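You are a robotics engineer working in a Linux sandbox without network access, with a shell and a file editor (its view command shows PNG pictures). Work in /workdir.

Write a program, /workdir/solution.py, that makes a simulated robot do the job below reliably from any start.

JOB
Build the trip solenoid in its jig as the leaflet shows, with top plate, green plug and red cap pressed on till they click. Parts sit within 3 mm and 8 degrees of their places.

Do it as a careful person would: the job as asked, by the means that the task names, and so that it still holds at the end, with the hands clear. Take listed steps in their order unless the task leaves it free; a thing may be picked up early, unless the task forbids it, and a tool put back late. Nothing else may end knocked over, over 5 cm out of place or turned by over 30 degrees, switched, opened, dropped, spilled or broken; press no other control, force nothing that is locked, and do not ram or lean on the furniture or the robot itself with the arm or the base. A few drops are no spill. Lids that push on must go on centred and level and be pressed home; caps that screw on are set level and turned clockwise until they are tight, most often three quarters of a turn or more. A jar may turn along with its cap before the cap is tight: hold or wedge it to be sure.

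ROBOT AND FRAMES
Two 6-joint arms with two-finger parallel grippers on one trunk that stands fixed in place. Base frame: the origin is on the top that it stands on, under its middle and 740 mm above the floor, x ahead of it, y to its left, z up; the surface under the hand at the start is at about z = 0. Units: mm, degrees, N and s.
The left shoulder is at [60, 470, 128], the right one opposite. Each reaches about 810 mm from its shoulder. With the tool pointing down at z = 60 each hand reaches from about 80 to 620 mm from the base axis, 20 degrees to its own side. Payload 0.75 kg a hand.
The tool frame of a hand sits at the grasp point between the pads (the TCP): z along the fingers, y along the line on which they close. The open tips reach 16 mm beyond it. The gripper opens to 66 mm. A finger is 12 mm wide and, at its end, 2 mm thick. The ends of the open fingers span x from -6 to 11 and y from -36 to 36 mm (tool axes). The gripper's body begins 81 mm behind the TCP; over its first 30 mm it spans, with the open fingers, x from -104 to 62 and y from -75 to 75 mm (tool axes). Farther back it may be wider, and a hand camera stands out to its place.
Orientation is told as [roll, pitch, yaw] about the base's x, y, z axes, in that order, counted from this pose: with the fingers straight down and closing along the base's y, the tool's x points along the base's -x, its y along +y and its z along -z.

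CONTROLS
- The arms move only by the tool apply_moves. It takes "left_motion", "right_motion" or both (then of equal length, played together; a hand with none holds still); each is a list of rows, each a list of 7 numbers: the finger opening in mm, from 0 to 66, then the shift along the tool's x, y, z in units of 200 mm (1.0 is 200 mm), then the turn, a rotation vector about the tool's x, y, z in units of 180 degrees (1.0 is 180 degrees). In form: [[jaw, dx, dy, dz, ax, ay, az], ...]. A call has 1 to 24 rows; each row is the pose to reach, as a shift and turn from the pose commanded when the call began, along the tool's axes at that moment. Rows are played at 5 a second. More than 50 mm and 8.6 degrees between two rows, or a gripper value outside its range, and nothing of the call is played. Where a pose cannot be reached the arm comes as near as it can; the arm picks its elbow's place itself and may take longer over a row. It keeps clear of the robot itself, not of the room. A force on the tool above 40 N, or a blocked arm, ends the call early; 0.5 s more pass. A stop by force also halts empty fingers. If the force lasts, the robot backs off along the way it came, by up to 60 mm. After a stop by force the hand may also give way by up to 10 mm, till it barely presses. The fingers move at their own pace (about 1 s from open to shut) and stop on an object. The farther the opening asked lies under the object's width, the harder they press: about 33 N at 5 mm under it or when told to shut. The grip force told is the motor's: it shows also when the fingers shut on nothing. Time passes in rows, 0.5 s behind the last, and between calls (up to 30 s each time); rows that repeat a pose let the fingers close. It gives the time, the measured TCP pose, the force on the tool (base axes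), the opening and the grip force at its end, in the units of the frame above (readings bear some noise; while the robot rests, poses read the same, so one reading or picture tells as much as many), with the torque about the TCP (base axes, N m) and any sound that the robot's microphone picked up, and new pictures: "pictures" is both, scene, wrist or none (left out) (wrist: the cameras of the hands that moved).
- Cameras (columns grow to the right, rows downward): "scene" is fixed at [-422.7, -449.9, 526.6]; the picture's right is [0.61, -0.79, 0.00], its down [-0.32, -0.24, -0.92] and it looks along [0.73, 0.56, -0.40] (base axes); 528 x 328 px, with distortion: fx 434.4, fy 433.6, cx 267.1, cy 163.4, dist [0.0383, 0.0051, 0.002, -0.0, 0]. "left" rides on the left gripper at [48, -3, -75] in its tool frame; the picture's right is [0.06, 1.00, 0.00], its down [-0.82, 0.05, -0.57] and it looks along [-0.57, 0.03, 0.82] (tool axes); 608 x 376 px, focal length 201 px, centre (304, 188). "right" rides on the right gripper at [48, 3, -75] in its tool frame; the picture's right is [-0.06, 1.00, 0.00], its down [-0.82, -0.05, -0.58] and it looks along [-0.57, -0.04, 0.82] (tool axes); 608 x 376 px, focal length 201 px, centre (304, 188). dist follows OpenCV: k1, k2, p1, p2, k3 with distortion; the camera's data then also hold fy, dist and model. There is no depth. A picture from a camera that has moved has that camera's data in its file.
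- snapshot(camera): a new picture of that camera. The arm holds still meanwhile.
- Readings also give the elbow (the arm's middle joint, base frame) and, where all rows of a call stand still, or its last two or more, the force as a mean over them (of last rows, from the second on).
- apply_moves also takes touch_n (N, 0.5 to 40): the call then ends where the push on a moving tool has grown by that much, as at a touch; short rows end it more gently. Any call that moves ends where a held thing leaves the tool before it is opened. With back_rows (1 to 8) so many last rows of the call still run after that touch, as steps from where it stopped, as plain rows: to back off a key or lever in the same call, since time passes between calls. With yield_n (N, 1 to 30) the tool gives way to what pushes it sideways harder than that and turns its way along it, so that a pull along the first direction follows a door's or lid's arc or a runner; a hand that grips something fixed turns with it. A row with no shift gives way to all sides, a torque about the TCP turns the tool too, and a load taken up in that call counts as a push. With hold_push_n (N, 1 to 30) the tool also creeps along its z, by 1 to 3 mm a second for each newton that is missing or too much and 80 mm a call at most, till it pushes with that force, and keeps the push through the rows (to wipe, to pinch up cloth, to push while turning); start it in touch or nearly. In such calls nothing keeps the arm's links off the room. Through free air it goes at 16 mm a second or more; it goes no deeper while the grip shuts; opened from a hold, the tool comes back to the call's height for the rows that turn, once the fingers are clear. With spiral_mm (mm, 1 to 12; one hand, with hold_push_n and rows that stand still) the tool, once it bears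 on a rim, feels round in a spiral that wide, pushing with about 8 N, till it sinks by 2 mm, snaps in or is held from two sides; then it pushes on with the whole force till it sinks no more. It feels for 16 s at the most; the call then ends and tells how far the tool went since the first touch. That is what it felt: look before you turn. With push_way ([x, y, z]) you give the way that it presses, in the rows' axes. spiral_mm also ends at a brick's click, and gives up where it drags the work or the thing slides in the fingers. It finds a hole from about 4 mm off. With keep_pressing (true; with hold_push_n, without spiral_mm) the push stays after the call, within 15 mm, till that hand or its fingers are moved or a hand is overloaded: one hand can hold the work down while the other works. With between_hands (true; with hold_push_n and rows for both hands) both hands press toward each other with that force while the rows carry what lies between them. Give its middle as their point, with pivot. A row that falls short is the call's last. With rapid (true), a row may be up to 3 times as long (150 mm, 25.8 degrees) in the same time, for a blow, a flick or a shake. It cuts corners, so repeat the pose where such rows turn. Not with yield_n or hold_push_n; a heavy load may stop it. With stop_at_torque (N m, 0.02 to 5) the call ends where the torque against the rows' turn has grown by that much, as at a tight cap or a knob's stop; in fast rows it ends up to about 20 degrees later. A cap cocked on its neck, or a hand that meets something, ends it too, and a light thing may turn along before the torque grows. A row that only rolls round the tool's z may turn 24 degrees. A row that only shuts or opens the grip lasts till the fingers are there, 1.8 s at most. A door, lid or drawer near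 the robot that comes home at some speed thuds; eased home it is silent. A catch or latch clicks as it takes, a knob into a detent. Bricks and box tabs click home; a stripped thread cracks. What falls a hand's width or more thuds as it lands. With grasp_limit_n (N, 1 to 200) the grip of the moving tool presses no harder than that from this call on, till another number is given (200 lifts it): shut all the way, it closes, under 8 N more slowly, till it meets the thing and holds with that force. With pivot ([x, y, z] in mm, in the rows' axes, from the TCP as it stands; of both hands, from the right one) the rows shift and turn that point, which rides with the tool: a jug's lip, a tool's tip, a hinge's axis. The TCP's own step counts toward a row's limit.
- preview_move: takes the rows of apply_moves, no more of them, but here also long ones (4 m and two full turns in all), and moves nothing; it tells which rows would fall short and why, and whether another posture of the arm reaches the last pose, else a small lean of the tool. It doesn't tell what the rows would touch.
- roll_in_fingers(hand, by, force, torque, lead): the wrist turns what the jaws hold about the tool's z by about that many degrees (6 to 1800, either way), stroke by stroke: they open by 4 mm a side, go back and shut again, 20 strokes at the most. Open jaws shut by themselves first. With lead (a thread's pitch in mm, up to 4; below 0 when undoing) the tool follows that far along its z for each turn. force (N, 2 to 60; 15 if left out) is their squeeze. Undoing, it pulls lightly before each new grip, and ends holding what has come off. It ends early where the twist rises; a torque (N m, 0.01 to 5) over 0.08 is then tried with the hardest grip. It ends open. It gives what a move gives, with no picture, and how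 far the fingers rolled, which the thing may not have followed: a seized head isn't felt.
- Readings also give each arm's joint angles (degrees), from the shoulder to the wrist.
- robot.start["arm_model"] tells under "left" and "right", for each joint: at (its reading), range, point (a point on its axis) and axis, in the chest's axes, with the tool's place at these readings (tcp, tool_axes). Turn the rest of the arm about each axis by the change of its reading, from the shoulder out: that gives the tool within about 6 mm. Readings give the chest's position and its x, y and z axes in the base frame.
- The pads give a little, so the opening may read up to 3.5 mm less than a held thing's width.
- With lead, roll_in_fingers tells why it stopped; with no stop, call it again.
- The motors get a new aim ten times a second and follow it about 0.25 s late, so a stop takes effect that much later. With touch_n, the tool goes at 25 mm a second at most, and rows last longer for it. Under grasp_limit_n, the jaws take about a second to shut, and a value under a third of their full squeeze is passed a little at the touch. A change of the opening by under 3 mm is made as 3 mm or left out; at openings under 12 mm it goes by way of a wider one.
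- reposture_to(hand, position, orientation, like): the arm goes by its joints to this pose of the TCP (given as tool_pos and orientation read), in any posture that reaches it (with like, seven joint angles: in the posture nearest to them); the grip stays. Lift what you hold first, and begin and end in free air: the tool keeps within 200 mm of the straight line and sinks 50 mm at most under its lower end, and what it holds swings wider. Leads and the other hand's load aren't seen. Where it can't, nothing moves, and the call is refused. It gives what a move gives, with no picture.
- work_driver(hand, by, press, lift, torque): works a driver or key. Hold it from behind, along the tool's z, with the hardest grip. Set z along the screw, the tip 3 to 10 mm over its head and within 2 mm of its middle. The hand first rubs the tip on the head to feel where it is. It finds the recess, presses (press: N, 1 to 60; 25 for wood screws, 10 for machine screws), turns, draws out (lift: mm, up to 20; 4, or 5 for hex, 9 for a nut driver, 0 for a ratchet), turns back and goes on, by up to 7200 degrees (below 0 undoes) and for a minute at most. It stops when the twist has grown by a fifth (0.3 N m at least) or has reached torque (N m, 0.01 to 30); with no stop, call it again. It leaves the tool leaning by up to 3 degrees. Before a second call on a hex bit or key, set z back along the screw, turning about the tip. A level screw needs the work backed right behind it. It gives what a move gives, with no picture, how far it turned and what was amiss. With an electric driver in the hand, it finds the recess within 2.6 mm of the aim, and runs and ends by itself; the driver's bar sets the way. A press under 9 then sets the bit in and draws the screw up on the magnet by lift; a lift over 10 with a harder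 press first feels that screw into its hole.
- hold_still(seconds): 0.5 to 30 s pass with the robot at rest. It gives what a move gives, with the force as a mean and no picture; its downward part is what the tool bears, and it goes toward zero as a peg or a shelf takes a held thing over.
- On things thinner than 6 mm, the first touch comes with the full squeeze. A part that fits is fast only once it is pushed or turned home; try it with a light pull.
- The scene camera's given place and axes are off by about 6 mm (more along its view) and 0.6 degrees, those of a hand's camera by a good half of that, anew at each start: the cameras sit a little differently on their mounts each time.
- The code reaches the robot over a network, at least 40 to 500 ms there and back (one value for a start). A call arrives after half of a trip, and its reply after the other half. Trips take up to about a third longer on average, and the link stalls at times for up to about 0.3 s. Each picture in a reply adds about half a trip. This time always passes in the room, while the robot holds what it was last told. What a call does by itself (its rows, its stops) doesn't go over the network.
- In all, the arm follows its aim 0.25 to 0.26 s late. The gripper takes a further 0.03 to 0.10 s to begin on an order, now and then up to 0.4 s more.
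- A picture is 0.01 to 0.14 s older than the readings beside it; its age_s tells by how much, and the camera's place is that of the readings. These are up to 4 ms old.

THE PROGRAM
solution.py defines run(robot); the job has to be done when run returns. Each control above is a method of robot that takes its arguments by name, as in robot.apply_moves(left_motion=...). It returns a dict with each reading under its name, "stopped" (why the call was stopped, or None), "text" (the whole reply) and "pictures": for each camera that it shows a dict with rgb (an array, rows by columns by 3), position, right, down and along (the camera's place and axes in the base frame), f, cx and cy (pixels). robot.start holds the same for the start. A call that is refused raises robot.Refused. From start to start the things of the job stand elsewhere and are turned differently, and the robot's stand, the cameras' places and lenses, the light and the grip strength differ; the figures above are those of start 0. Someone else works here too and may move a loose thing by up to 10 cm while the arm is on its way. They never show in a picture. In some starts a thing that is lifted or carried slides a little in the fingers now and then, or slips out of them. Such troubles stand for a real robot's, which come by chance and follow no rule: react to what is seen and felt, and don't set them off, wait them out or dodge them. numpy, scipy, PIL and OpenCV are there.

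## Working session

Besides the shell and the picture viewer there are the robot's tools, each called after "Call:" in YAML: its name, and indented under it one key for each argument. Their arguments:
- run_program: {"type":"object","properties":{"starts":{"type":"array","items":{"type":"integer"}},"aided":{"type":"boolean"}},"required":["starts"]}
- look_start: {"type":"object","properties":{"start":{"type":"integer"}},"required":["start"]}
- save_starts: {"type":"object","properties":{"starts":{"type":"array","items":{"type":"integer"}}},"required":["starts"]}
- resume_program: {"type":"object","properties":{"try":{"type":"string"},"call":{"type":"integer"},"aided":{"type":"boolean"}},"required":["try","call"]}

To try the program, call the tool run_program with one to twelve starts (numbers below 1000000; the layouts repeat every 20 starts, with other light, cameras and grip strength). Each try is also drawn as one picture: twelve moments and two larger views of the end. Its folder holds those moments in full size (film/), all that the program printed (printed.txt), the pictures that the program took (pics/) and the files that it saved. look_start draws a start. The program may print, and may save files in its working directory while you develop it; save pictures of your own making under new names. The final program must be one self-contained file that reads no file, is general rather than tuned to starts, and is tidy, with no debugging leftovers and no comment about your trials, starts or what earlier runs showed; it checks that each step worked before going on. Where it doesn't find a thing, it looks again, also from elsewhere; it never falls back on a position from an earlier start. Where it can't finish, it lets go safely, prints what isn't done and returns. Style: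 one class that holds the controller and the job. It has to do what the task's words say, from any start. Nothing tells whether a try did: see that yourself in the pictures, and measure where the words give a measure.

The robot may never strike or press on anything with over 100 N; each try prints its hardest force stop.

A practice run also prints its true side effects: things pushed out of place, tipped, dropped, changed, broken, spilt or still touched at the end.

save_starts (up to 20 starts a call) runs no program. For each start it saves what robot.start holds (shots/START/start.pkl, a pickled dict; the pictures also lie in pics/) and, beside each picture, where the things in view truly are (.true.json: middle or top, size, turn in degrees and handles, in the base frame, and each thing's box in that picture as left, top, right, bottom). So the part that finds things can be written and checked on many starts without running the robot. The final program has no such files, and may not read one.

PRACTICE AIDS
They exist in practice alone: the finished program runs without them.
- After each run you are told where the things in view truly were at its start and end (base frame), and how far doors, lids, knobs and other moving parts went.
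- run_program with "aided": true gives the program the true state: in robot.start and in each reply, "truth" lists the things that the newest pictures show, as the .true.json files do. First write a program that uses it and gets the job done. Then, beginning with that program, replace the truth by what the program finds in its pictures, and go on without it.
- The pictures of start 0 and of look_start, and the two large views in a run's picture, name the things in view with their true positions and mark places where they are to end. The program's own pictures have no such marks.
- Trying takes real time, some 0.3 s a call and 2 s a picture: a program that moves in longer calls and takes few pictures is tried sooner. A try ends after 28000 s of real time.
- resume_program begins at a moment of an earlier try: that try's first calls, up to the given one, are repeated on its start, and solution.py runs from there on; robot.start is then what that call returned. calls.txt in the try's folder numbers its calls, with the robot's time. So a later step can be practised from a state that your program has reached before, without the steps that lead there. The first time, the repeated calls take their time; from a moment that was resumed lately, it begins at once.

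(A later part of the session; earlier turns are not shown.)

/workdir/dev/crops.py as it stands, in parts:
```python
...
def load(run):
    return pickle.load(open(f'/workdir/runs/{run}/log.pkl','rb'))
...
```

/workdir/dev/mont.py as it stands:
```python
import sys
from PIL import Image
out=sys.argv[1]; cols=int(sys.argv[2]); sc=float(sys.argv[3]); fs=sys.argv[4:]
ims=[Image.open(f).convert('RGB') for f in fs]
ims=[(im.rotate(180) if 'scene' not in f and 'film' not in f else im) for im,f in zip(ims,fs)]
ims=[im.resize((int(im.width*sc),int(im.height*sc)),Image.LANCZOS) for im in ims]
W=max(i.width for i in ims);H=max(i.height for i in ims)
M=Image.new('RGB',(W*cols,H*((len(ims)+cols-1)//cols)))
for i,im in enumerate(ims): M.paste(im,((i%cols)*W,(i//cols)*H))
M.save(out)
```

View /workdir/pics/m.png

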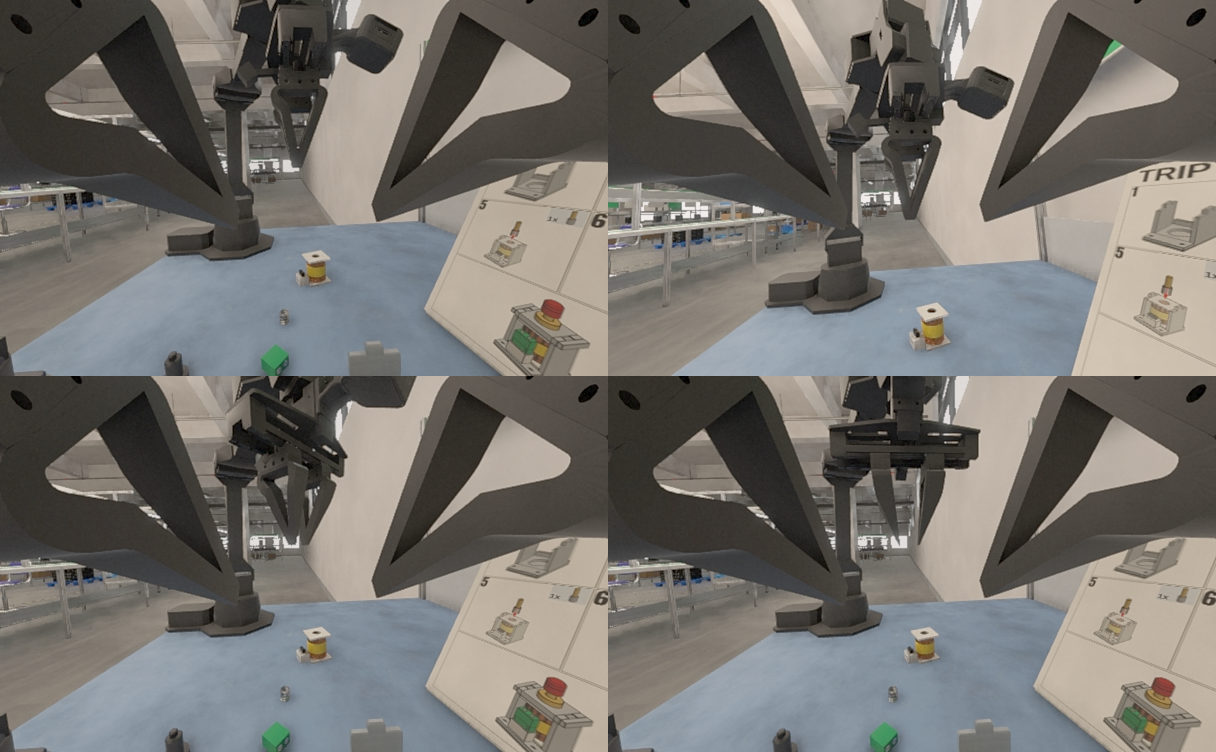

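```bash
mkdir -p /workdir/src && cd /workdir
cat > src/a_geometry.py <<'E'
"""Builds the trip solenoid in its jig, guided by the two hand cameras.

Units are millimetres and degrees. A pose is a 4 x 4 matrix, a twist is a shift followed by a
rotation vector, and a shape is a list of convex pieces and of edges.
"""
import heapq
import itertools
from types import SimpleNamespace as Record

import cv2
import numpy as np
from scipy.optimize import least_squares
from scipy.spatial import ConvexHull
from scipy.spatial.transform import Rotation

inv, norm = np.linalg.inv, np.linalg.norm
X, Y, Z = np.eye(3)
ORIGIN = np.zeros(3)
MAT, RED, GREEN, YELLOW, ORANGE, DARK, PALE = range(7)


# ---------------------------------------------------------------------------------- poses

def pose(position=ORIGIN, turn=ORIGIN):
    matrix = np.eye(4)
    matrix[:3, :3] = cv2.Rodrigues(np.radians(turn, dtype=float))[0]
    matrix[:3, 3] = position
    return matrix


def turn_of(matrix):
    return np.degrees(cv2.Rodrigues(matrix[:3, :3])[0].ravel())


def carry(matrix, points):
    return np.asarray(points) @ matrix[:3, :3].T + matrix[:3, 3]


def nudged(matrix, twist, pivot):
    return pose(pivot + twist[:3], twist[3:]) @ pose(-pivot) @ matrix


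def gap(start, goal, point=ORIGIN):
    """The twist from one pose to another, taken at a point that rides with them."""
    return np.r_[carry(goal, point) - carry(start, point), turn_of(goal @ inv(start))]


def angle(a, b):
    return np.degrees(np.arctan2(norm(np.cross(a, b)), np.dot(a, b)))


def swing(a, b):
    """The least rotation that takes direction a to direction b."""
    axis = np.cross(a, b)
    return pose(turn=angle(a, b) * (axis / norm(axis) if norm(axis) > 1e-9 else Y))


def hand_pose(position, yaw=0.0, pitch=0.0):
    return pose(position, yaw * Z) @ pose(turn=(180 + pitch) * Y)


# --------------------------------------------------------------------------------- shapes

def piece(corners=None, colour=None, points=(), tangents=(), barrel=None):
    planes = None
    if corners is not None:
        corners = np.array(corners, float)
        planes = np.unique(ConvexHull(corners).equations.round(6), axis=0)
    return [Record(corners=corners, planes=planes, colour=colour, barrel=barrel,
                   points=np.reshape(points, (-1, 3)), tangents=np.reshape(tangents, (-1, 3)))]


def stroke(start, end):
    length = norm(np.subtract(end, start))
    points = np.linspace(start, end, max(3, int(length / 1.5) + 1))[1:-1]
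    return points, np.tile(np.subtract(end, start) / length, (len(points), 1))


def lines(*corners):
    points, tangents = zip(*map(stroke, corners, corners[1:]))
    return piece(points=np.vstack(points), tangents=np.vstack(tangents))


def circle(count):
    angles = np.arange(count) * 2 * np.pi / count
    return np.c_[np.cos(angles), np.sin(angles), np.zeros(count)]


def ring(radius, z, x=0.0, y=0.0):
    spokes = circle(max(12, int(5 * radius)))
    return piece(points=radius * spokes + (x, y, z), tangents=np.cross(Z, spokes))


def block(xs, ys, zs, colour=PALE, outline=True):
    corners = np.array(list(itertools.product(xs, ys, zs)), float)
    edges = [stroke(a, b) for a, b in itertools.combinations(corners, 2) if (a != b).sum() == 1]
    return piece(corners, colour, *(map(np.vstack, zip(*edges)) if outline else ()))


def drum(radius, zs, colour, rims=(), sides=True, x=0.0, y=0.0):
    ends = np.array([(x, y, z) for z in zs], float)
    corners = np.vstack([radius * circle(20) + end for end in ends])
    shape = piece(corners, colour, barrel=(ends, radius) if sides else None)
    return sum((ring(radius, z, x, y) for z in rims), shape)


def placed(shape, matrix):
    back, moved = inv(matrix), []
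    for item in shape:
        solid = item.planes is not None
        moved.append(Record(
            corners=carry(matrix, item.corners) if solid else None,
            planes=item.planes @ back if solid else None, colour=item.colour,
            barrel=item.barrel and (carry(matrix, item.barrel[0]), item.barrel[1]),
            points=carry(matrix, item.points), tangents=item.tangents @ matrix[:3, :3].T))
    return moved


def solids(shape):
    return [item for item in shape if item.planes is not None]


def corners_of(shape):
    return np.vstack([item.corners for item in solids(shape)])


def edges_of(shape, viewpoint):
    """Points and tangents along a shape's edges, with the outlines of its round sides."""
    edges = [(item.points, item.tangents) for item in shape]
    for ends, radius in (item.barrel for item in shape if item.barrel):
        axis = (ends[1] - ends[0]) / norm(ends[1] - ends[0])
        across = np.cross(axis, viewpoint - ends[0])
        cosine = radius / max(norm(across), radius)
        across /= norm(across) + 1e-9
        for side in (1, -1):
            spoke = cosine * np.cross(across, axis) + side * np.sqrt(1 - cosine ** 2) * across
            edges.append(stroke(*(ends + radius * spoke)))
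    return map(np.vstack, zip(*edges))


def first_hit(shape, viewpoint, rays, shrink=0.0):
    """How far along each ray the shape is met, in ray lengths, and its colour there."""
    depth, colour = np.full(len(rays), np.inf), np.full(len(rays), MAT)
    for item in solids(shape):
        slope = item.planes[:, :3] @ rays.T + 1e-12
        reach = -(item.planes @ np.r_[viewpoint, 1] + shrink)[:, None] / slope
        enter = np.where(slope < 0, reach, 0).max(0)
        hit = (enter < np.where(slope > 0, reach, np.inf).min(0)) & (enter < depth)
        depth[hit], colour[hit] = enter[hit], item.colour
    return depth, colour


def distance(shape, points):
    """A lower bound on the distance of the nearest point from the shape."""
    return min(((item.planes[:, :3] @ points.T + item.planes[:, 3:]).max(0).min()
                for item in solids(shape)), default=np.inf)


def jig_shape():
    """Jig and yoke. The origin is on the table under the solenoid's axis, the lip is at -x."""
    shape = (block((-53.1, 36.3), (-56.8, 56.8), (-0.4, 8), ORANGE)
             + block((-42, 21), (-27, 27), (8, 16), outline=False)
             + block((21.7, 25.4), (-21.8, 21.8), (16, 23)) + ring(13.35, 16)
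             + lines((-21, -27, 16), (-42, -27, 16), (-42, 27, 16), (-21, 27, 16))
             + lines((21, -27, 8), (-42, -27, 8), (-42, 27, 8), (21, 27, 8)))
    for side in (1, -1):
        wall = (21.8 * side, 27 * side)
        shape += block((-21, 21), wall, (16, 64.4)) + block((-7, 7), wall, (62, 72))
        shape += ring(2.25, 16, -33, 20 * side)
        for xs in ((-51.5, -27.1), (9.4, 34.3)):
            shape += block(xs, (28.5 * side, 36.4 * side), (8, 19.7))
        for xs in ((-51.5, -43.4), (26.6, 34.3)):
            shape += block(xs, (13.3 * side, 28.5 * side), (8, 19.7))
        for x in (-39.2, 20.7):
            shape += ring(5.7, 9, x, 48 * side)
            shape += drum(4.8, (9, 13), DARK, sides=False, x=x, y=48 * side)
    return shape


def finger_shape():
    """The finger at +y of the tool frame when the hand is shut."""
    hull = [(x, y, 16.4) for x in (-2.6, 7.2) for y in (-0.2, 2.6)]
    hull += [(-25.6, 6, -46.6), (19, 5, -38.6), (17.2, 23, -28.3), (-20, 23, -28.3),
             (-28, 8, -70), (21, 8, -70), (-28, 48, -70), (21, 48, -62)]
    return (piece(hull, DARK)
            + lines((3.2, 0.02, 16.15), (-2.16, 0.06, 16.26), (-25.01, 6.43, -46.59))
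            + lines((7.8, 2.3, 15.3), (16.56, 21.57, -28.32))
            + lines((5.64, 6.25, -38.68), (13.3, 7.28, -47.07))
            + lines((10.99, 8.09, -55.13), (-2.02, 7.79, -55.22)))


def fingers(width):
    shape = placed(FINGER, pose(width / 2 * Y))
    return shape + placed(shape, np.diag([1.0, -1, 1, 1]))


JIG = jig_shape()
FINGER = finger_shape()
E
cat > src/c_arms.py <<'E'


class Unfinished(Exception):
    """A step that cannot be done."""


class Setback(Exception):
    """A try that went wrong and may be made again."""


class SolenoidBuilder:
    """Arm control, vision, planning and the assembly steps."""

    def __init__(self, robot):
        self.robot = robot
        self.arms = [self.make_arm(name) for name in ("left", "right")]
        self.jig = self.leaflet = None
        self.loose, self.seated = {}, {}
        self.sightings = []
        self.clicked = False

    # ------------------------------------------------------------------------- kinematics

    def make_arm(self, name):
        start = self.robot.start
        model = start["arm_model"][name]
        shoulder, elbow, wrist = np.array(model["point"])[[1, 3, 5]]
        arm = Record(name=name, side=np.sign(shoulder[1]), jaw=OPEN, held=None,
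                     shoulder=shoulder + start["chest position"], offsets=np.zeros(6),
                     links=(norm(elbow - shoulder), norm(wrist - elbow), norm(model["tcp"] - wrist)))
        self.read(arm, start)
        self.resync(arm)
        picture = start["pictures"][name]
        axes = np.array([picture[key] for key in ("right", "down", "along")]).T
        camera = pose(picture["position"], Rotation.from_matrix(axes).as_rotvec(degrees=True))
        arm.mount = inv(self.forward(arm, arm.q)) @ camera
        return arm

    @staticmethod
    def forward(arm, q):
        upper, fore, hand = arm.links
        return (pose(arm.shoulder, q[0] * Z) @ pose(turn=q[1] * Y) @ pose(upper * Z, q[2] * Y)
                @ pose(fore * Z, q[3] * Z) @ pose(turn=q[4] * Y) @ pose(hand * Z, q[5] * Z))

    @staticmethod
    def inverse(arm, tool):
        """Waist, shoulder, elbow, forearm roll, wrist and spin angles for a tool pose."""
        upper, fore, hand = arm.links
        wrist = carry(tool, -hand * Z) - arm.shoulder
        bend = np.arccos(np.clip((wrist @ wrist - upper ** 2 - fore ** 2) / (2 * upper * fore), -1, 1))
        lean = (np.arctan2(norm(wrist[:2]), wrist[2])
                - np.arctan2(fore * np.sin(bend), upper + fore * np.cos(bend)))
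        q = np.degrees([np.arctan2(wrist[1], wrist[0]), lean, bend])
        rest = (pose(turn=q[0] * Z) @ pose(turn=(q[1] + q[2]) * Y))[:3, :3].T @ tool[:3, :3]
        return np.r_[q, np.degrees([np.arctan2(rest[1, 2], rest[0, 2]), np.arccos(min(1, rest[2, 2])),
                                    np.arctan2(rest[2, 1], -rest[2, 0])])]

    def tool(self, arm, q=None):
        """Where the tool truly is when the joints read q."""
        return self.forward(arm, (arm.q if q is None else q) + arm.offsets)

    def joints(self, arm, tool):
        """The joint readings that put the tool there, or None out of reach."""
        q = self.inverse(arm, tool) - arm.offsets
        return q if ((q > JOINT_RANGE[0]) & (q < JOINT_RANGE[1])).all() else None

    def jacobian(self, arm, point):
        now = self.tool(arm)
        return np.array([gap(now, self.tool(arm, arm.q + step), point) for step in 0.1 * np.eye(6)]).T / 0.1

    # ------------------------------------------------------------------------ arm control

    def read(self, arm, reply):
        turn = Rotation.from_euler("xyz", reply[arm.name + "_orientation"], degrees=True)
        tool = pose(reply[arm.name + "_tool_pos"], turn.as_rotvec(degrees=True)) @ hand_pose(ORIGIN)
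        arm.q = self.inverse(arm, tool)
        arm.width = reply[arm.name + "_width"]
        arm.force = np.array(reply[arm.name + "_wrist_force"])

    @staticmethod
    def resync(arm):
        """Starts the book-keeping of the commanded pose afresh from the readings."""
        arm.aim, arm.heading = arm.q.copy(), np.zeros(6)
        arm.low, arm.high = -FRICTION, FRICTION

    def play(self, arm, aims, picture=False, **options):
        """Commands these joint angles, one a row, and returns the last reply."""
        rows, before = [], arm.aim
        for aim in aims:
            step = gap(self.forward(arm, before), self.forward(arm, aim))
            count = int(max(norm(step[:3]) / 45, norm(step[3:]) / 8)) + 1
            rows += list(np.linspace(before, aim, count + 1)[1:])
            before = aim
        while rows:
            batch, rows = rows[:24], rows[24:]
            back = inv(self.forward(arm, arm.aim))
            steps = [back @ self.forward(arm, aim) for aim in batch]
            motion = [np.r_[arm.jaw, step[:3, 3] / 200, turn_of(step) / 180].tolist() for step in steps]
            reply = self.robot.apply_moves(**{arm.name + "_motion": motion}, **options,
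                                           pictures="wrist" if picture and not rows else "none")
            arm.aim = batch[-1]
            self.read(arm, reply)
            self.clicked |= "click" in reply["text"]
            if reply["stopped"]:
                self.resync(arm)
                raise Setback(f"the {arm.name} arm was stopped: {reply['stopped']}")
        return reply

    def drive(self, arm, path, picture=False, free=True):
        """Leads the joint readings along a path.

        A joint moves only once its command is ahead of it by what friction takes. That lead is
        added for each joint, and learnt anew from every move through free air.
        """
        start, before, heading = arm.q, arm.q, np.zeros(6)
        lead, aims = arm.aim - arm.q, []
        for q in path:
            moving = abs(q - before) > 0.015
            heading = np.where(moving, np.sign(q - before), heading)
            lead = np.where(moving, np.where(q > before, arm.high, arm.low), lead)
            aims.append(q + lead)
            before = q
        # The robot ignores a very small step; a wiggle inside the shoulder's friction makes it count.
        wiggle = 0.5 * np.sign((arm.low + arm.high) / 2 - lead) * np.eye(6)[1]
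        reply = self.play(arm, aims + [aims[-1] + wiggle] + [aims[-1]] * (3 if picture else 2), picture)
        if free:
            lead = arm.aim - arm.q
            surprise = (lead - np.where(heading > 0, arm.high, arm.low)) * abs(heading)
            turned = (heading * arm.heading < 0) & (abs(arm.q - start).max() < 6)
            width = np.clip(arm.high - arm.low + turned * heading * surprise, FRICTION, 4 * FRICTION)
            arm.high = np.where(heading > 0, lead, np.where(heading < 0, lead + width, arm.high))
            arm.low = arm.high - width
        arm.heading = np.where(heading != 0, heading, arm.heading)
        return self.shot(arm, reply) if picture else None

    def straight(self, arm, start, goal, stride=30.0):
        """Joint readings along a straight line of the tool, easing in at its end; None if it has gaps."""
        end = self.joints(arm, goal)
        if end is None:
            return None
        first = self.tool(arm, start)[:3, 3]
        count = int(max(norm(goal[:3, 3] - first) / stride, abs(end - start).max() / 7)) + 1
        path = []
        for share in np.r_[np.arange(0.7, count - 0.5), count - 0.15] / count:
            tool = self.tool(arm, start + share * (end - start))
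            tool[:3, 3] = first + share * (goal[:3, 3] - first)
            q = self.joints(arm, tool)
            path.append(start + share * (end - start) if q is None else q)
        return path + [end]

    def slide(self, arm, goal, stride=8.0, picture=False, free=True):
        path = self.straight(arm, arm.q, goal, stride)
        if path is None:
            raise Setback(f"the {arm.name} arm cannot reach a pose")
        return self.drive(arm, path, picture, free)

    def grip(self, arm, jaw, picture=False):
        arm.jaw = float(jaw)
        reply = self.play(arm, [arm.aim] * 4, picture)
        return self.shot(arm, reply) if picture else None

    # ------------------------------------------------------------------------------ vision

    def shot(self, arm, reply):
        picture = reply["pictures"][arm.name]
        image = cv2.GaussianBlur(np.sqrt(picture["rgb"].astype("f4") / 255), (0, 0), 0.6)
        return Record(arm=arm, q=arm.q, width=arm.width, image=image, focal=picture["f"],
                      centre=np.array([picture["cx"], picture["cy"]]) - 0.5, cache={})
E
cat > src/b_consts.py <<'E'

OPEN = 66.0
JOINT_RANGE = np.array([[-170, -90, 22, -150, 10, -170], [170, 79, 163, 150, 123, 170]])
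FRICTION = np.array([0.13, 0.9, 0.45, 0.14, 0.25, 0.15])
E
cat > dev/rec.py <<'E'

import pickle, time, os, sys
np.set_printoptions(precision=2, suppress=True, linewidth=200)
class Rec:
    def __init__(s, robot):
        s.r = robot; s.start = robot.start; s.Refused = robot.Refused; s.log = [dict(robot.start)]
    def __getattr__(s, name):
        def call(**kw):
            res = getattr(s.r, name)(**kw); s.log.append({**res, 'call': name, 'args': kw}); return res
        return call
    def save(s): pickle.dump(s.log, open('log.pkl', 'wb'))
E
cat > dev/t1.py <<'E'
def run(robot):
    robot = Rec(robot); j = SolenoidBuilder(robot)
    def go(arm, T, picture=False):
        j.slide(arm, T, 35, picture); print(arm.name, gap(j.tool(arm), T), arm.low, arm.high)
    for arm in j.arms:
        p = j.tool(arm)[:3, 3]
        go(arm, hand_pose((230, p[1], 240))); go(arm, hand_pose((230, arm.side * 400, 240)))
    for arm in j.arms:
        for y, pitch, yaw in ((360, 25, 0), (360, 0, 0), (360, -25, 0), (130, -25, 0), (130, 0, 0), (130, 25, 0), (130, 0, -60), (200, -20, -90)):
            go(arm, hand_pose((230, arm.side * y, 220), arm.side * yaw, pitch), True)
        go(arm, hand_pose((230, arm.side * 400, 240)))
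    robot.save()
E
cat src/a_geometry.py src/b_consts.py src/c_arms.py dev/rec.py dev/t1.py > solution.py
python - <<'E'
import pickle,numpy as np
exec(open('/workdir/solution.py').read())
st=pickle.load(open('/workdir/shots/3/start.pkl','rb'))
j=SolenoidBuilder(Record(start=st))
for a in j.arms: print(a.q,st[a.name+'_joint angles'],a.links,a.mount,j.tool(a)[:3,3],st[a.name+'_tool_pos'])
E
```

```text
[-48.93   9.1   64.34   0.03 107.2  -48.92] [48.9, -2.1, 0.0, 75.6, 0.0, 107.2, 48.8] (np.float64(305.84342399338914), np.float64(299.99283324772944), np.float64(199.81146113273883)) [[  0.06  -0.82  -0.58  48.42]
 [  1.     0.05   0.03  -2.45]
 [ -0.    -0.58   0.82 -74.59]
 [  0.     0.     0.     1.  ]] [279.4 218.6 315.7] [279.4, 218.6, 315.7]
[ 61.64  39.24  31.43  -0.03 110.22  61.53] [61.6, 28.1, 0.0, 42.5, 0.0, 110.3, 61.5] (np.float64(305.9378695094806), np.float64(299.94769544038843), np.float64(199.72333363931216)) [[ -0.06  -0.82  -0.57  48.42]
 [  1.    -0.05  -0.03   2.33]
 [ -0.    -0.58   0.82 -75.2 ]
 [  0.     0.     0.     1.  ]] [285.1 -53.3 264.5] [285.1, -53.3, 264.5]
```

Call:
run_program:
  starts: [0]
  aided: true

```text
start 0: the program ran to its end; ended at 67 s after 22 calls; force stops 0; side effects: none; picture: runs/010_start0/film.png
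truly, at the start (base frame, mm): iron core middle [272.0, 44.0, 16.0], turned -66.0 degrees; return spring middle [360.0, -120.0, 8.0], turned -20.0 degrees; solenoid coil middle [215.0, 229.0, 24.0], turned 73.0 degrees; solenoid plunger middle [143.0, -105.0, 24.0], turned 98.0 degrees; top plate middle [342.0, -270.0, 8.0], turned 27.0 degrees; terminal plug middle [338.0, -73.0, 7.0], turned -34.0 degrees; striker cap middle [209.0, -145.0, 9.0], turned 147.0 degrees; solenoid yoke middle [342.0, 50.0, 41.0], turned -90.0 degrees; leaflet middle [604.0, 113.0, 133.0], turned -105.0 degrees
truly, at the end (base frame, mm): iron core middle [272.0, 44.0, 16.0], turned -66.0 degrees; return spring middle [360.0, -120.0, 8.0], turned -20.0 degrees; solenoid coil middle [215.0, 229.0, 24.0], turned 73.0 degrees; solenoid plunger middle [143.0, -105.0, 24.0], turned 98.0 degrees; top plate middle [342.0, -270.0, 8.0], turned 27.0 degrees; terminal plug middle [338.0, -73.0, 7.0], turned -34.0 degrees; striker cap middle [209.0, -145.0, 9.0], turned 147.0 degrees; solenoid yoke middle [342.0, 50.0, 41.0], turned -90.0 degrees
0.92 -0.87 -0.23  0.23  0.  ] [0.38 0.88 0.03 0.05 0.73 0.3 ]
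left [ 2.  -2.4 -2.2  0.8  0.  -0. ] [-1.16 -0.22 -0.87 -0.23 -0.17 -1.2 ] [-0.9   1.58  0.03  0.05  0.33 -0.9 ]
right [ 0.5  1.4  2.4  0.8 -0.   0.2] [-0.35 -1.06 -0.75  0.3  -0.46 -0.56] [-0.09  0.74  0.15  0.58  0.04 -0.26]
right [ 1.7  -0.3  -1.9  -1.2   0.6  -0.11] [ 0.34 -0.13 -0.96 -0.6  -0.18  0.15] [ 0.6   1.67 -0.06 -0.32  0.32  0.45]
left [-0.6   4.2   2.2  -0.27 -0.7   0.03] [-0.44 -1.17 -0.61  0.09 -0.11 -0.49] [-0.18  0.63  0.29  0.37  0.39 -0.19]
left [ 1.  -0.6 -1.7  0.7  0.8  0.1] [-0.58 -0.22 -0.93  0.25  0.31 -0.74] [-0.32  1.58 -0.03  0.53  0.81 -0.44]
left [ 0.6  -0.1  -0.6   0.09  0.2  -0.26] [-0.18 -0.06 -0.95 -0.02  0.13 -0.09] [ 0.08  1.74 -0.05  0.26  0.63  0.21]
left [-0.5   1.    3.   -1.09  0.2  -0.31] [ 0.03 -1.   -0.47 -0.48 -0.6   0.2 ] [ 0.29  0.8   0.43 -0.2  -0.1   0.5 ]
left [-0.5  1.   0.6  0.4 -0.2  0.1] [-0.16 -1.04 -0.54 -0.12 -0.22 -0.09] [0.1  0.76 0.36 0.16 0.28 0.21]
left [-0.5   0.   -1.   -0.09  0.4   0.34] [-0.01 -1.06 -0.2  -0.53 -0.43 -0.22] [ 0.25  0.74  0.7  -0.25  0.07  0.08]
left [ 0.9  -0.4   2.3  -0.09 -0.05  0.  ] [ 0.08 -0.99 -0.73 -0.53 -0.07 -0.13] [ 0.34  0.81  0.17 -0.25  0.43  0.17]
left [ 0.3 -1.1 -1.8  0.3  0.  -0.2] [-0.12 -0.6  -0.8  -0.34 -0.16 -0.12] [ 0.14  1.2   0.1  -0.06  0.34  0.18]
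left [ 1.1 -1.1 -0.2  0.8  0.1 -0.2] [-1.08 -0.06 -1.09  0.37 -0.02 -0.82] [-0.82  1.74 -0.19  0.65  0.48 -0.52]
right [-1.9  -0.9   0.4   0.36 -0.1  -0.37] [ 0.03 -0.72 -0.51 -0.3  -0.28  0.16] [ 0.29  1.08  0.39 -0.02  0.22  0.46]
right [ 0.6  0.3 -0.2 -0.2  0.5  0.2] [-0.09 -0.22 -0.81 -0.19  0.05 -0.16] [0.17 1.58 0.09 0.09 0.55 0.14]
right [ 0.4  -0.8  -0.7  -0.09  0.3   0.26] [-0.76 -0.2  -0.77  0.24 -0.08 -1.11] [-0.5   1.6   0.13  0.52  0.42 -0.81]
right [-2.3  -0.2   5.1   1.27  0.1   0.29] [-0.63 -1.24 -0.57  0.64 -0.51 -1.14] [-0.37  0.56  0.33  0.92 -0.01 -0.84]
right [-0.6 -0.6 -2.3 -0.7 -0.1 -0.7] [-0.37 -1.   -0.43  0.22 -0.31 -0.18] [-0.11  0.8   0.47  0.5   0.19  0.12]
right [-1.   -0.3  -0.2   0.09  0.1   0.26] [-0.32 -1.12 -0.2   0.3  -0.36 -0.42] [-0.06  0.68  0.7   0.58  0.14 -0.12]
right [ 1.   -0.1   4.5   0.52 -0.3   0.  ] [-0.44 -1.47 -0.61  0.26 -0.19 -0.54] [-0.18  0.33  0.29  0.54  0.31 -0.24]
right [ 0.2   1.   -3.4  -0.7   0.37  0.04] [-0.22 -0.77 -0.74  0.02 -0.04 -0.29] [0.04 1.03 0.16 0.3  0.46 0.01]
right [ 1.7  0.7 -0.5 -0.3  0.1 -0. ] [ 0.05 -0.28 -0.94 -0.22 -0.12 -0.05] [ 0.31  1.52 -0.04  0.06  0.38  0.25]
```

```bash
cd /workdir; sed -i 's/; print(arm.name.*$//' dev/t1.py; cat src/a_geometry.py src/b_consts.py src/c_arms.py dev/rec.py dev/t1.py > solution.py
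```

```text
(no output)
```

Call:
run_program:
  starts: [21,22,24,27,29,32,33,34,35,36,37,39]
  aided: true

```text
start 21: the program ran to its end; ended at 75 s after 22 calls; force stops 0; side effects: none; picture: runs/011_start21/film.png
truly, at the start (base frame, mm): iron core middle [322.0, -225.0, 16.0], turned 76.0 degrees; return spring middle [451.0, -54.0, 8.0], turned 118.0 degrees; solenoid coil middle [393.0, -152.0, 24.0], turned -98.0 degrees; solenoid plunger middle [454.0, 47.0, 24.0], turned -45.0 degrees; top plate middle [282.0, 68.0, 8.0], turned 133.0 degrees; terminal plug middle [300.0, -323.0, 7.0], turned 109.0 degrees; striker cap middle [203.0, -162.0, 9.0], turned 32.0 degrees; solenoid yoke middle [342.0, -50.0, 41.0], turned -90.0 degrees; leaflet middle [580.0, -152.0, 133.0], turned -90.0 degrees
truly, at the end (base frame, mm): iron core middle [322.0, -225.0, 16.0], turned 76.0 degrees; return spring middle [451.0, -54.0, 8.0], turned 118.0 degrees; solenoid coil middle [393.0, -152.0, 24.0], turned -98.0 degrees; solenoid plunger middle [454.0, 47.0, 24.0], turned -45.0 degrees; top plate middle [282.0, 68.0, 8.0], turned 133.0 degrees; terminal plug middle [300.0, -323.0, 7.0], turned 109.0 degrees; striker cap middle [203.0, -162.0, 9.0], turned 32.0 degrees; solenoid yoke middle [342.0, -50.0, 41.0], turned -90.0 degrees

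start 22: the program ran to its end; ended at 67 s after 22 calls; force stops 0; side effects: none; picture: runs/011_start22/film.png
truly, at the start (base frame, mm): iron core middle [110.0, 66.0, 16.0], turned -39.0 degrees; return spring middle [201.0, -65.0, 8.0], turned 69.0 degrees; solenoid coil middle [150.0, 153.0, 24.0], turned -83.0 degrees; solenoid plunger middle [130.0, -40.0, 24.0], turned 27.0 degrees; top plate middle [174.0, -142.0, 8.0], turned -160.0 degrees; terminal plug middle [69.0, -135.0, 7.0], turned 129.0 degrees; striker cap middle [279.0, -60.0, 9.0], turned -19.0 degrees; leaflet middle [443.0, 58.0, 133.0], turned -85.0 degrees; solenoid yoke middle [192.0, 50.0, 41.0], turned -90.0 degrees
truly, at the end (base frame, mm): iron core middle [110.0, 66.0, 16.0], turned -39.0 degrees; return spring middle [201.0, -65.0, 8.0], turned 69.0 degrees; solenoid coil middle [150.0, 153.0, 24.0], turned -83.0 degrees; solenoid plunger middle [130.0, -40.0, 24.0], turned 27.0 degrees; top plate middle [174.0, -142.0, 8.0], turned -160.0 degrees; terminal plug middle [69.0, -135.0, 7.0], turned 129.0 degrees; striker cap middle [279.0, -60.0, 9.0], turned -19.0 degrees; solenoid yoke middle [192.0, 50.0, 41.0], turned -90.0 degrees; leaflet middle [443.0, 58.0, 133.0], turned -85.0 degrees

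start 24: the program ran to its end; ended at 66 s after 22 calls; force stops 0; side effects: none; picture: runs/011_start24/film.png
truly, at the start (base frame, mm): iron core middle [179.0, 149.0, 16.0], turned 39.0 degrees; return spring middle [130.0, -70.0, 8.0], turned -1.0 degrees; solenoid coil middle [194.0, 274.0, 24.0], turned -114.0 degrees; solenoid plunger middle [287.0, -105.0, 24.0], turned -133.0 degrees; top plate middle [196.0, -123.0, 8.0], turned -7.0 degrees; terminal plug middle [249.0, 146.0, 7.0], turned -174.0 degrees; striker cap middle [315.0, 45.0, 9.0], turned -74.0 degrees; leaflet middle [470.0, 108.0, 133.0], turned -86.0 degrees; solenoid yoke middle [242.0, 50.0, 41.0], turned -90.0 degrees
truly, at the end (base frame, mm): iron core middle [179.0, 149.0, 16.0], turned 39.0 degrees; return spring middle [130.0, -70.0, 8.0], turned -1.0 degrees; solenoid coil middle [194.0, 274.0, 24.0], turned -114.0 degrees; solenoid plunger middle [287.0, -105.0, 24.0], turned -133.0 degrees; top plate middle [196.0, -123.0, 8.0], turned -7.0 degrees; terminal plug middle [249.0, 146.0, 7.0], turned -174.0 degrees; striker cap middle [315.0, 45.0, 9.0], turned -74.0 degrees; leaflet middle [470.0, 108.0, 133.0], turned -86.0 degrees; solenoid yoke middle [242.0, 50.0, 41.0], turned -90.0 degrees

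start 27: the program ran to its end; ended at 70 s after 22 calls; force stops 0; side effects: none; picture: runs/011_start27/film.png
truly, at the start (base frame, mm): iron core middle [152.0, -17.0, 16.0], turned 154.0 degrees; return spring middle [414.0, 336.0, 8.0], turned -41.0 degrees; solenoid coil middle [155.0, 91.0, 24.0], turned 127.0 degrees; solenoid plunger middle [420.0, 50.0, 24.0], turned 151.0 degrees; top plate middle [375.0, -103.0, 8.0], turned 34.0 degrees; terminal plug middle [313.0, 147.0, 7.0], turned -69.0 degrees; striker cap middle [234.0, -74.0, 9.0], turned -47.0 degrees; solenoid yoke middle [342.0, 50.0, 41.0], turned -90.0 degrees; leaflet middle [587.0, -4.0, 133.0], turned -85.0 degrees
truly, at the end (base frame, mm): iron core middle [152.0, -17.0, 16.0], turned 154.0 degrees; solenoid coil middle [155.0, 91.0, 24.0], turned 127.0 degrees; solenoid plunger middle [420.0, 50.0, 24.0], turned 151.0 degrees; top plate middle [375.0, -103.0, 8.0], turned 34.0 degrees; terminal plug middle [313.0, 147.0, 7.0], turned -69.0 degrees; striker cap middle [234.0, -74.0, 9.0], turned -47.0 degrees; solenoid yoke middle [342.0, 50.0, 41.0], turned -90.0 degrees

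start 29: the program ran to its end; ended at 68 s after 22 calls; force stops 0; side effects: none; picture: runs/011_start29/film.png
truly, at the start (base frame, mm): iron core middle [385.0, 138.0, 16.0], turned 114.0 degrees; return spring middle [244.0, 110.0, 8.0], turned 8.0 degrees; solenoid coil middle [403.0, 216.0, 24.0], turned 111.0 degrees; solenoid plunger middle [329.0, -101.0, 24.0], turned 144.0 degrees; top plate middle [405.0, -116.0, 8.0], turned -81.0 degrees; terminal plug middle [198.0, -207.0, 7.0], turned 141.0 degrees; striker cap middle [316.0, -153.0, 9.0], turned -153.0 degrees; solenoid yoke middle [342.0, 50.0, 41.0], turned -90.0 degrees; leaflet middle [615.0, 59.0, 133.0], turned -100.0 degrees
truly, at the end (base frame, mm): iron core middle [385.0, 138.0, 16.0], turned 114.0 degrees; return spring middle [244.0, 110.0, 8.0], turned 8.0 degrees; solenoid coil middle [403.0, 216.0, 24.0], turned 111.0 degrees; solenoid plunger middle [329.0, -101.0, 24.0], turned 144.0 degrees; top plate middle [405.0, -116.0, 8.0], turned -81.0 degrees; terminal plug middle [198.0, -207.0, 7.0], turned 141.0 degrees; striker cap middle [316.0, -153.0, 9.0], turned -153.0 degrees; solenoid yoke middle [342.0, 50.0, 41.0], turned -90.0 degrees

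start 32: the program ran to its end; ended at 68 s after 22 calls; force stops 0; side effects: none; picture: runs/011_start32/film.png
truly, at the start (base frame, mm): iron core middle [361.0, 92.0, 16.0], turned -15.0 degrees; return spring middle [284.0, -49.0, 8.0], turned -177.0 degrees; solenoid coil middle [380.0, 185.0, 24.0], turned -142.0 degrees; solenoid plunger middle [276.0, 112.0, 24.0], turned -126.0 degrees; top plate middle [128.0, -261.0, 8.0], turned -29.0 degrees; terminal plug middle [355.0, -260.0, 7.0], turned -36.0 degrees; striker cap middle [168.0, -189.0, 9.0], turned 5.0 degrees; solenoid yoke middle [342.0, -50.0, 41.0], turned -90.0 degrees; leaflet middle [594.0, -81.0, 133.0], turned -91.0 degrees
truly, at the end (base frame, mm): iron core middle [361.0, 92.0, 16.0], turned -15.0 degrees; return spring middle [284.0, -49.0, 8.0], turned -177.0 degrees; solenoid coil middle [380.0, 185.0, 24.0], turned -142.0 degrees; solenoid plunger middle [276.0, 112.0, 24.0], turned -126.0 degrees; top plate middle [128.0, -261.0, 8.0], turned -29.0 degrees; terminal plug middle [355.0, -260.0, 7.0], turned -36.0 degrees; striker cap middle [168.0, -189.0, 9.0], turned 5.0 degrees; solenoid yoke middle [342.0, -50.0, 41.0], turned -90.0 degrees

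start 33: the program ran to its end; ended at 73 s after 22 calls; force stops 0; side effects: none; picture: runs/011_start33/film.png
truly, at the start (base frame, mm): iron core middle [204.0, 187.0, 16.0], turned 54.0 degrees; return spring middle [162.0, -102.0, 8.0], turned -108.0 degrees; solenoid coil middle [286.0, 210.0, 24.0], turned 86.0 degrees; solenoid plunger middle [8.0, 116.0, 24.0], turned 135.0 degrees; top plate middle [300.0, -105.0, 8.0], turned -121.0 degrees; terminal plug middle [320.0, 91.0, 7.0], turned -29.0 degrees; striker cap middle [110.0, 123.0, 9.0], turned 58.0 degrees; leaflet middle [492.0, 141.0, 133.0], turned -84.0 degrees; solenoid yoke middle [242.0, 100.0, 41.0], turned -90.0 degrees
truly, at the end (base frame, mm): iron core middle [204.0, 187.0, 16.0], turned 54.0 degrees; return spring middle [162.0, -102.0, 8.0], turned -108.0 degrees; solenoid coil middle [286.0, 210.0, 24.0], turned 86.0 degrees; solenoid plunger middle [8.0, 116.0, 24.0], turned 135.0 degrees; top plate middle [300.0, -105.0, 8.0], turned -121.0 degrees; terminal plug middle [320.0, 91.0, 7.0], turned -29.0 degrees; striker cap middle [110.0, 123.0, 9.0], turned 58.0 degrees; solenoid yoke middle [242.0, 100.0, 41.0], turned -90.0 degrees; leaflet middle [492.0, 141.0, 133.0], turned -84.0 degrees

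start 34: the program ran to its end; ended at 69 s after 22 calls; force stops 0; side effects: none; picture: runs/011_start34/film.png
truly, at the start (base frame, mm): iron core middle [422.0, -39.0, 16.0], turned 72.0 degrees; return spring middle [281.0, -146.0, 8.0], turned 19.0 degrees; solenoid coil middle [389.0, 183.0, 24.0], turned -37.0 degrees; solenoid plunger middle [211.0, -190.0, 24.0], turned -82.0 degrees; top plate middle [429.0, -410.0, 8.0], turned 167.0 degrees; terminal plug middle [267.0, -392.0, 7.0], turned -96.0 degrees; striker cap middle [430.0, -325.0, 9.0], turned 29.0 degrees; solenoid yoke middle [342.0, -100.0, 41.0], turned -90.0 degrees; leaflet middle [594.0, -23.0, 133.0], turned -97.0 degrees
truly, at the end (base frame, mm): iron core middle [422.0, -39.0, 16.0], turned 72.0 degrees; return spring middle [281.0, -146.0, 8.0], turned 19.0 degrees; solenoid coil middle [389.0, 183.0, 24.0], turned -37.0 degrees; solenoid plunger middle [211.0, -190.0, 24.0], turned -82.0 degrees; top plate middle [429.0, -410.0, 8.0], turned 167.0 degrees; terminal plug middle [267.0, -392.0, 7.0], turned -96.0 degrees; striker cap middle [430.0, -325.0, 9.0], turned 29.0 degrees; solenoid yoke middle [342.0, -100.0, 41.0], turned -90.0 degrees

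start 35: the program ran to its end; ended at 68 s after 22 calls; force stops 0; side effects: none; picture: runs/011_start35/film.png
truly, at the start (base frame, mm): iron core middle [106.0, -14.0, 16.0], turned -18.0 degrees; solenoid coil middle [303.0, 205.0, 24.0], turned 76.0 degrees; solenoid plunger middle [385.0, -168.0, 24.0], turned 13.0 degrees; top plate middle [193.0, -108.0, 8.0], turned 5.0 degrees; terminal plug middle [293.0, 89.0, 7.0], turned 104.0 degrees; striker cap middle [490.0, -197.0, 9.0], turned -16.0 degrees; leaflet middle [509.0, 108.0, 133.0], turned -82.0 degrees; solenoid yoke middle [292.0, 0.0, 41.0], turned -90.0 degrees
truly, at the end (base frame, mm): iron core middle [106.0, -14.0, 16.0], turned -18.0 degrees; return spring middle [227.0, 64.0, 8.0], turned -14.0 degrees; solenoid coil middle [303.0, 205.0, 24.0], turned 76.0 degrees; solenoid plunger middle [385.0, -168.0, 24.0], turned 13.0 degrees; top plate middle [193.0, -108.0, 8.0], turned 5.0 degrees; terminal plug middle [293.0, 89.0, 7.0], turned 104.0 degrees; striker cap middle [490.0, -197.0, 9.0], turned -16.0 degrees; leaflet middle [509.0, 108.0, 133.0], turned -82.0 degrees

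start 36: the program ran to its end; ended at 72 s after 22 calls; force stops 0; side effects: none; picture: runs/011_start36/film.png
truly, at the start (base frame, mm): iron core middle [181.0, 285.0, 16.0], turned -70.0 degrees; return spring middle [360.0, 198.0, 8.0], turned 119.0 degrees; solenoid coil middle [398.0, 453.0, 24.0], turned 42.0 degrees; solenoid plunger middle [452.0, 171.0, 24.0], turned 124.0 degrees; top plate middle [274.0, -17.0, 8.0], turned -103.0 degrees; terminal plug middle [426.0, -214.0, 7.0], turned -31.0 degrees; striker cap middle [158.0, -102.0, 9.0], turned -113.0 degrees; solenoid yoke middle [342.0, 100.0, 41.0], turned -90.0 degrees
truly, at the end (base frame, mm): iron core middle [181.0, 285.0, 16.0], turned -70.0 degrees; return spring middle [360.0, 198.0, 8.0], turned 119.0 degrees; solenoid coil middle [398.0, 453.0, 24.0], turned 42.0 degrees; solenoid plunger middle [452.0, 171.0, 24.0], turned 124.0 degrees; top plate middle [274.0, -17.0, 8.0], turned -103.0 degrees; terminal plug middle [426.0, -214.0, 7.0], turned -31.0 degrees; striker cap middle [158.0, -102.0, 9.0], turned -113.0 degrees; solenoid yoke middle [342.0, 100.0, 41.0], turned -90.0 degrees

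start 37: the program ran to its end; ended at 74 s after 22 calls; force stops 0; side effects: none; picture: runs/011_start37/film.png
truly, at the start (base frame, mm): iron core middle [121.0, 1.0, 16.0], turned -112.0 degrees; return spring middle [165.0, -81.0, 8.0], turned -177.0 degrees; solenoid coil middle [121.0, 72.0, 24.0], turned -50.0 degrees; solenoid plunger middle [180.0, -30.0, 24.0], turned -102.0 degrees; top plate middle [215.0, -139.0, 8.0], turned 180.0 degrees; terminal plug middle [254.0, -30.0, 7.0], turned -166.0 degrees; striker cap middle [144.0, -129.0, 9.0], turned -177.0 degrees; leaflet middle [452.0, -3.0, 133.0], turned -107.0 degrees; solenoid yoke middle [242.0, 50.0, 41.0], turned -90.0 degrees
truly, at the end (base frame, mm): iron core middle [121.0, 1.0, 16.0], turned -112.0 degrees; return spring middle [165.0, -81.0, 8.0], turned -177.0 degrees; solenoid coil middle [121.0, 72.0, 24.0], turned -50.0 degrees; solenoid plunger middle [180.0, -30.0, 24.0], turned -102.0 degrees; top plate middle [215.0, -139.0, 8.0], turned 180.0 degrees; terminal plug middle [254.0, -30.0, 7.0], turned -166.0 degrees; striker cap middle [144.0, -129.0, 9.0], turned -177.0 degrees; solenoid yoke middle [242.0, 50.0, 41.0], turned -90.0 degrees

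start 39: the program ran to its end; ended at 65 s after 22 calls; force stops 0; side effects: none; picture: runs/011_start39/film.png
truly, at the start (base frame, mm): iron core middle [111.0, -153.0, 16.0], turned 78.0 degrees; return spring middle [183.0, -160.0, 8.0], turned 127.0 degrees; solenoid coil middle [95.0, 138.0, 24.0], turned -85.0 degrees; solenoid plunger middle [301.0, -119.0, 24.0], turned -52.0 degrees; top plate middle [244.0, -210.0, 8.0], turned 177.0 degrees; terminal plug middle [174.0, -339.0, 7.0], turned -1.0 degrees; striker cap middle [191.0, -271.0, 9.0], turned 53.0 degrees; leaflet middle [456.0, -125.0, 133.0], turned -83.0 degrees
truly, at the end (base frame, mm): iron core middle [111.0, -153.0, 16.0], turned 78.0 degrees; return spring middle [183.0, -160.0, 8.0], turned 127.0 degrees; solenoid coil middle [95.0, 138.0, 24.0], turned -85.0 degrees; solenoid plunger middle [301.0, -119.0, 24.0], turned -52.0 degrees; top plate middle [244.0, -210.0, 8.0], turned 177.0 degrees; terminal plug middle [174.0, -339.0, 7.0], turned -1.0 degrees; striker cap middle [191.0, -271.0, 9.0], turned 53.0 degrees; solenoid yoke middle [242.0, -100.0, 41.0], turned -90.0 degrees; leaflet middle [456.0, -125.0, 133.0], turned -83.0 degrees
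```

```bash
cd /workdir; ls runs | tail -13; python dev/mont.py pics/m.png 3 0.8 $(ls runs/*_start37/pics/*_left.png | tail -8) runs/*_start37/pics/000_scene.png
```

```text
010_start0
011_start21
011_start22
011_start24
011_start27
011_start29
011_start32
011_start33
011_start34
011_start35
011_start36
011_start37
011_start39
```

View /workdir/pics/m.png

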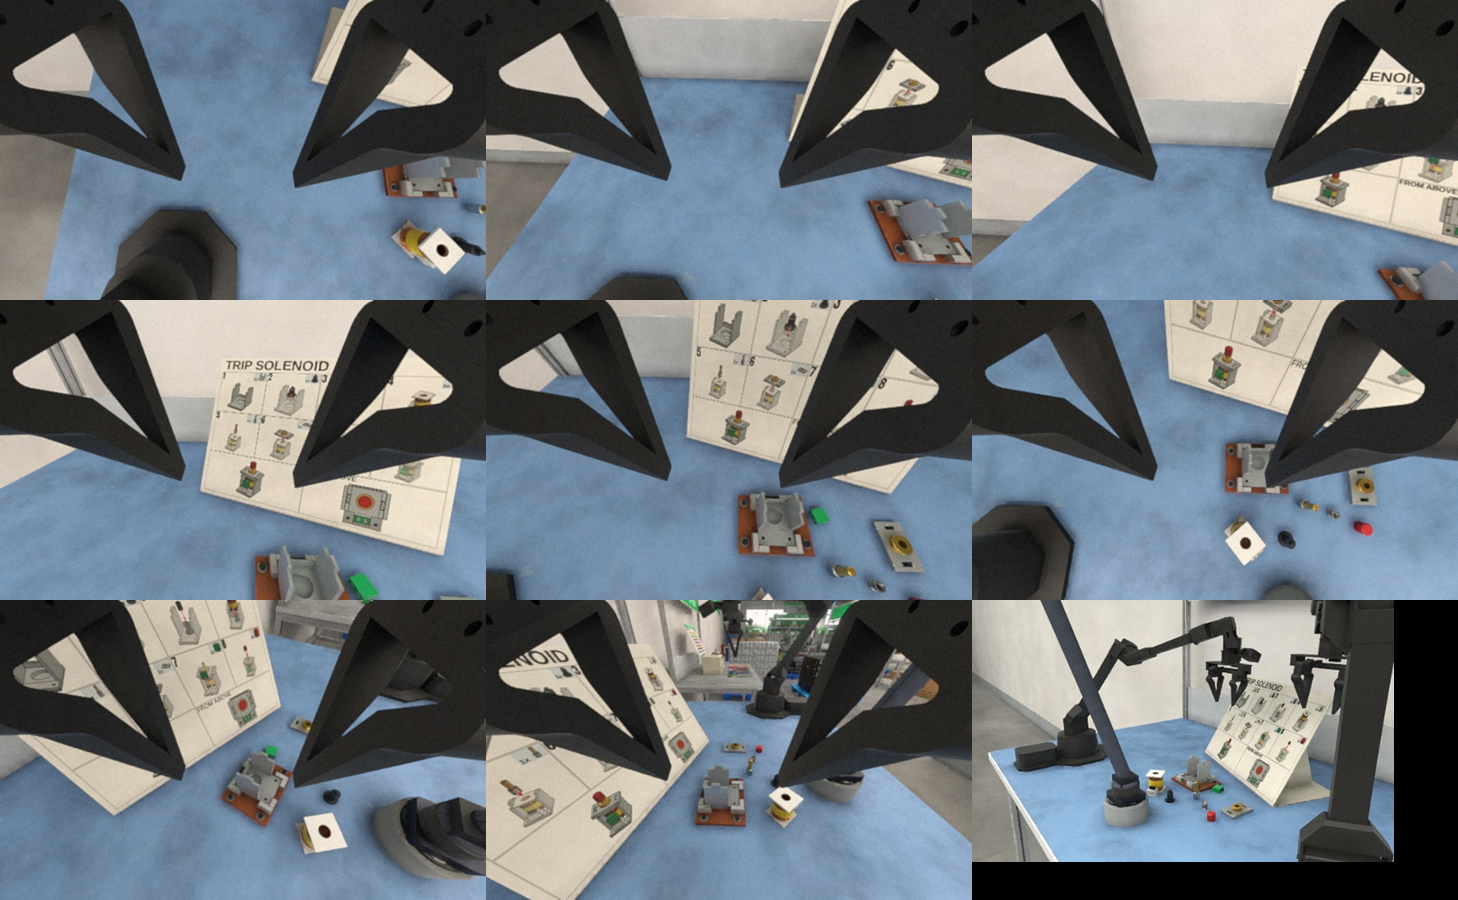

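```bash
cd /workdir; cat > dev/lib.py <<'E'
import pickle,glob,json,sys,time,numpy as np
from PIL import Image, ImageDraw
np.set_printoptions(precision=2, suppress=True, linewidth=200)
import os; os.chdir('/workdir')
exec(''.join(open(f).read() for f in sorted(glob.glob('/workdir/src/*.py'))))
def load(run): return pickle.load(open(glob.glob(f'/workdir/runs/{run}/log.pkl')[0],'rb'))
def layout(s):
    T={}
    for f in glob.glob(f'shots/{s%20}/**/*.true.json',recursive=True):
        for t in json.load(open(f))['things']: T[t['name'].split()[-1]]=t
    return T
def shots_of(j,log):
    out=[]
    for k,r in enumerate(log):
        for a in j.arms:
            if a.name+'_tool_pos' in r and a.name in r.get('pictures',{}):
                j.read(a,r); s=j.shot(a,r); s.k=k; s.reply=r; out.append(s)
    return out
def sheet(ims,cols,out='pics/m.png'):
    ims=[Image.fromarray(i) if isinstance(i,np.ndarray) else i for i in ims]
    W=max(i.width for i in ims);H=max(i.height for i in ims)
    M=Image.new('RGB',(W*cols,H*((len(ims)+cols-1)//cols)))
    for i,im in enumerate(ims): M.paste(im,((i%cols)*W,(i//cols)*H))
    M.save(out)
SURV=sorted(x.split('/')[1] for x in glob.glob('runs/01[01]_start*'))
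E
python - <<'E'
exec(open('/workdir/dev/lib.py').read())
ims=[]
for run in SURV:
    log=load(run); j=SolenoidBuilder(Record(start=log[0])); S=shots_of(j,log)
    o=[]
    for s in [S[2],S[6],S[7],S[10],S[14]]:
        im=s.image.reshape(-1,3); m=im[(im[:,2]>im[:,0]*1.1)&(im[:,2]>.45)]; md=np.median(m,0); o.append(np.r_[md[:2]/md[2],md[2]])
    print(run,*o)
    for s in (S[7],S[14]): ims.append(s.reply['pictures'][s.arm.name]['rgb'][0:150,170:440][::-1,::-1].copy())
sheet(ims,6)
E
```

```text
010_start0 [0.83 0.91 0.8 ] [0.82 0.91 0.81] [0.83 0.91 0.8 ] [0.78 0.89 0.81] [0.78 0.89 0.81]
011_start21 [0.85 0.92 0.87] [0.85 0.92 0.83] [0.85 0.93 0.84] [0.84 0.93 0.87] [0.84 0.93 0.88]
011_start22 [0.78 0.88 0.72] [0.79 0.88 0.76] [0.79 0.89 0.76] [0.8  0.9  0.75] [0.81 0.9  0.75]
011_start24 [0.76 0.89 0.75] [0.76 0.89 0.79] [0.76 0.9  0.76] [0.78 0.9  0.74] [0.78 0.9  0.74]
011_start27 [0.74 0.86 0.73] [0.74 0.86 0.75] [0.74 0.86 0.73] [0.77 0.87 0.81] [0.77 0.87 0.81]
011_start29 [0.85 0.93 0.82] [0.85 0.93 0.84] [0.85 0.94 0.78] [0.85 0.93 0.76] [0.85 0.93 0.79]
011_start32 [0.83 0.92 0.77] [0.83 0.92 0.76] [0.83 0.92 0.74] [0.8  0.91 0.78] [0.79 0.91 0.8 ]
011_start33 [0.77 0.87 0.83] [0.77 0.88 0.83] [0.77 0.88 0.86] [0.74 0.87 0.81] [0.74 0.87 0.8 ]
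011_start34 [0.85 0.93 0.85] [0.85 0.93 0.88] [0.85 0.94 0.91] [0.8  0.92 0.81] [0.79 0.92 0.78]
011_start35 [0.78 0.89 0.76] [0.78 0.89 0.78] [0.79 0.9  0.8 ] [0.79 0.9  0.76] [0.79 0.91 0.82]
011_start36 [0.73 0.87 0.82] [0.73 0.87 0.85] [0.73 0.87 0.82] [0.82 0.91 0.77] [0.82 0.91 0.77]
011_start37 [0.82 0.92 0.8 ] [0.82 0.92 0.8 ] [0.83 0.92 0.83] [0.81 0.92 0.83] [0.81 0.92 0.83]
011_start39 [0.82 0.91 0.77] [0.81 0.91 0.73] [0.82 0.91 0.78] [0.81 0.91 0.76] [0.8  0.91 0.74]
```

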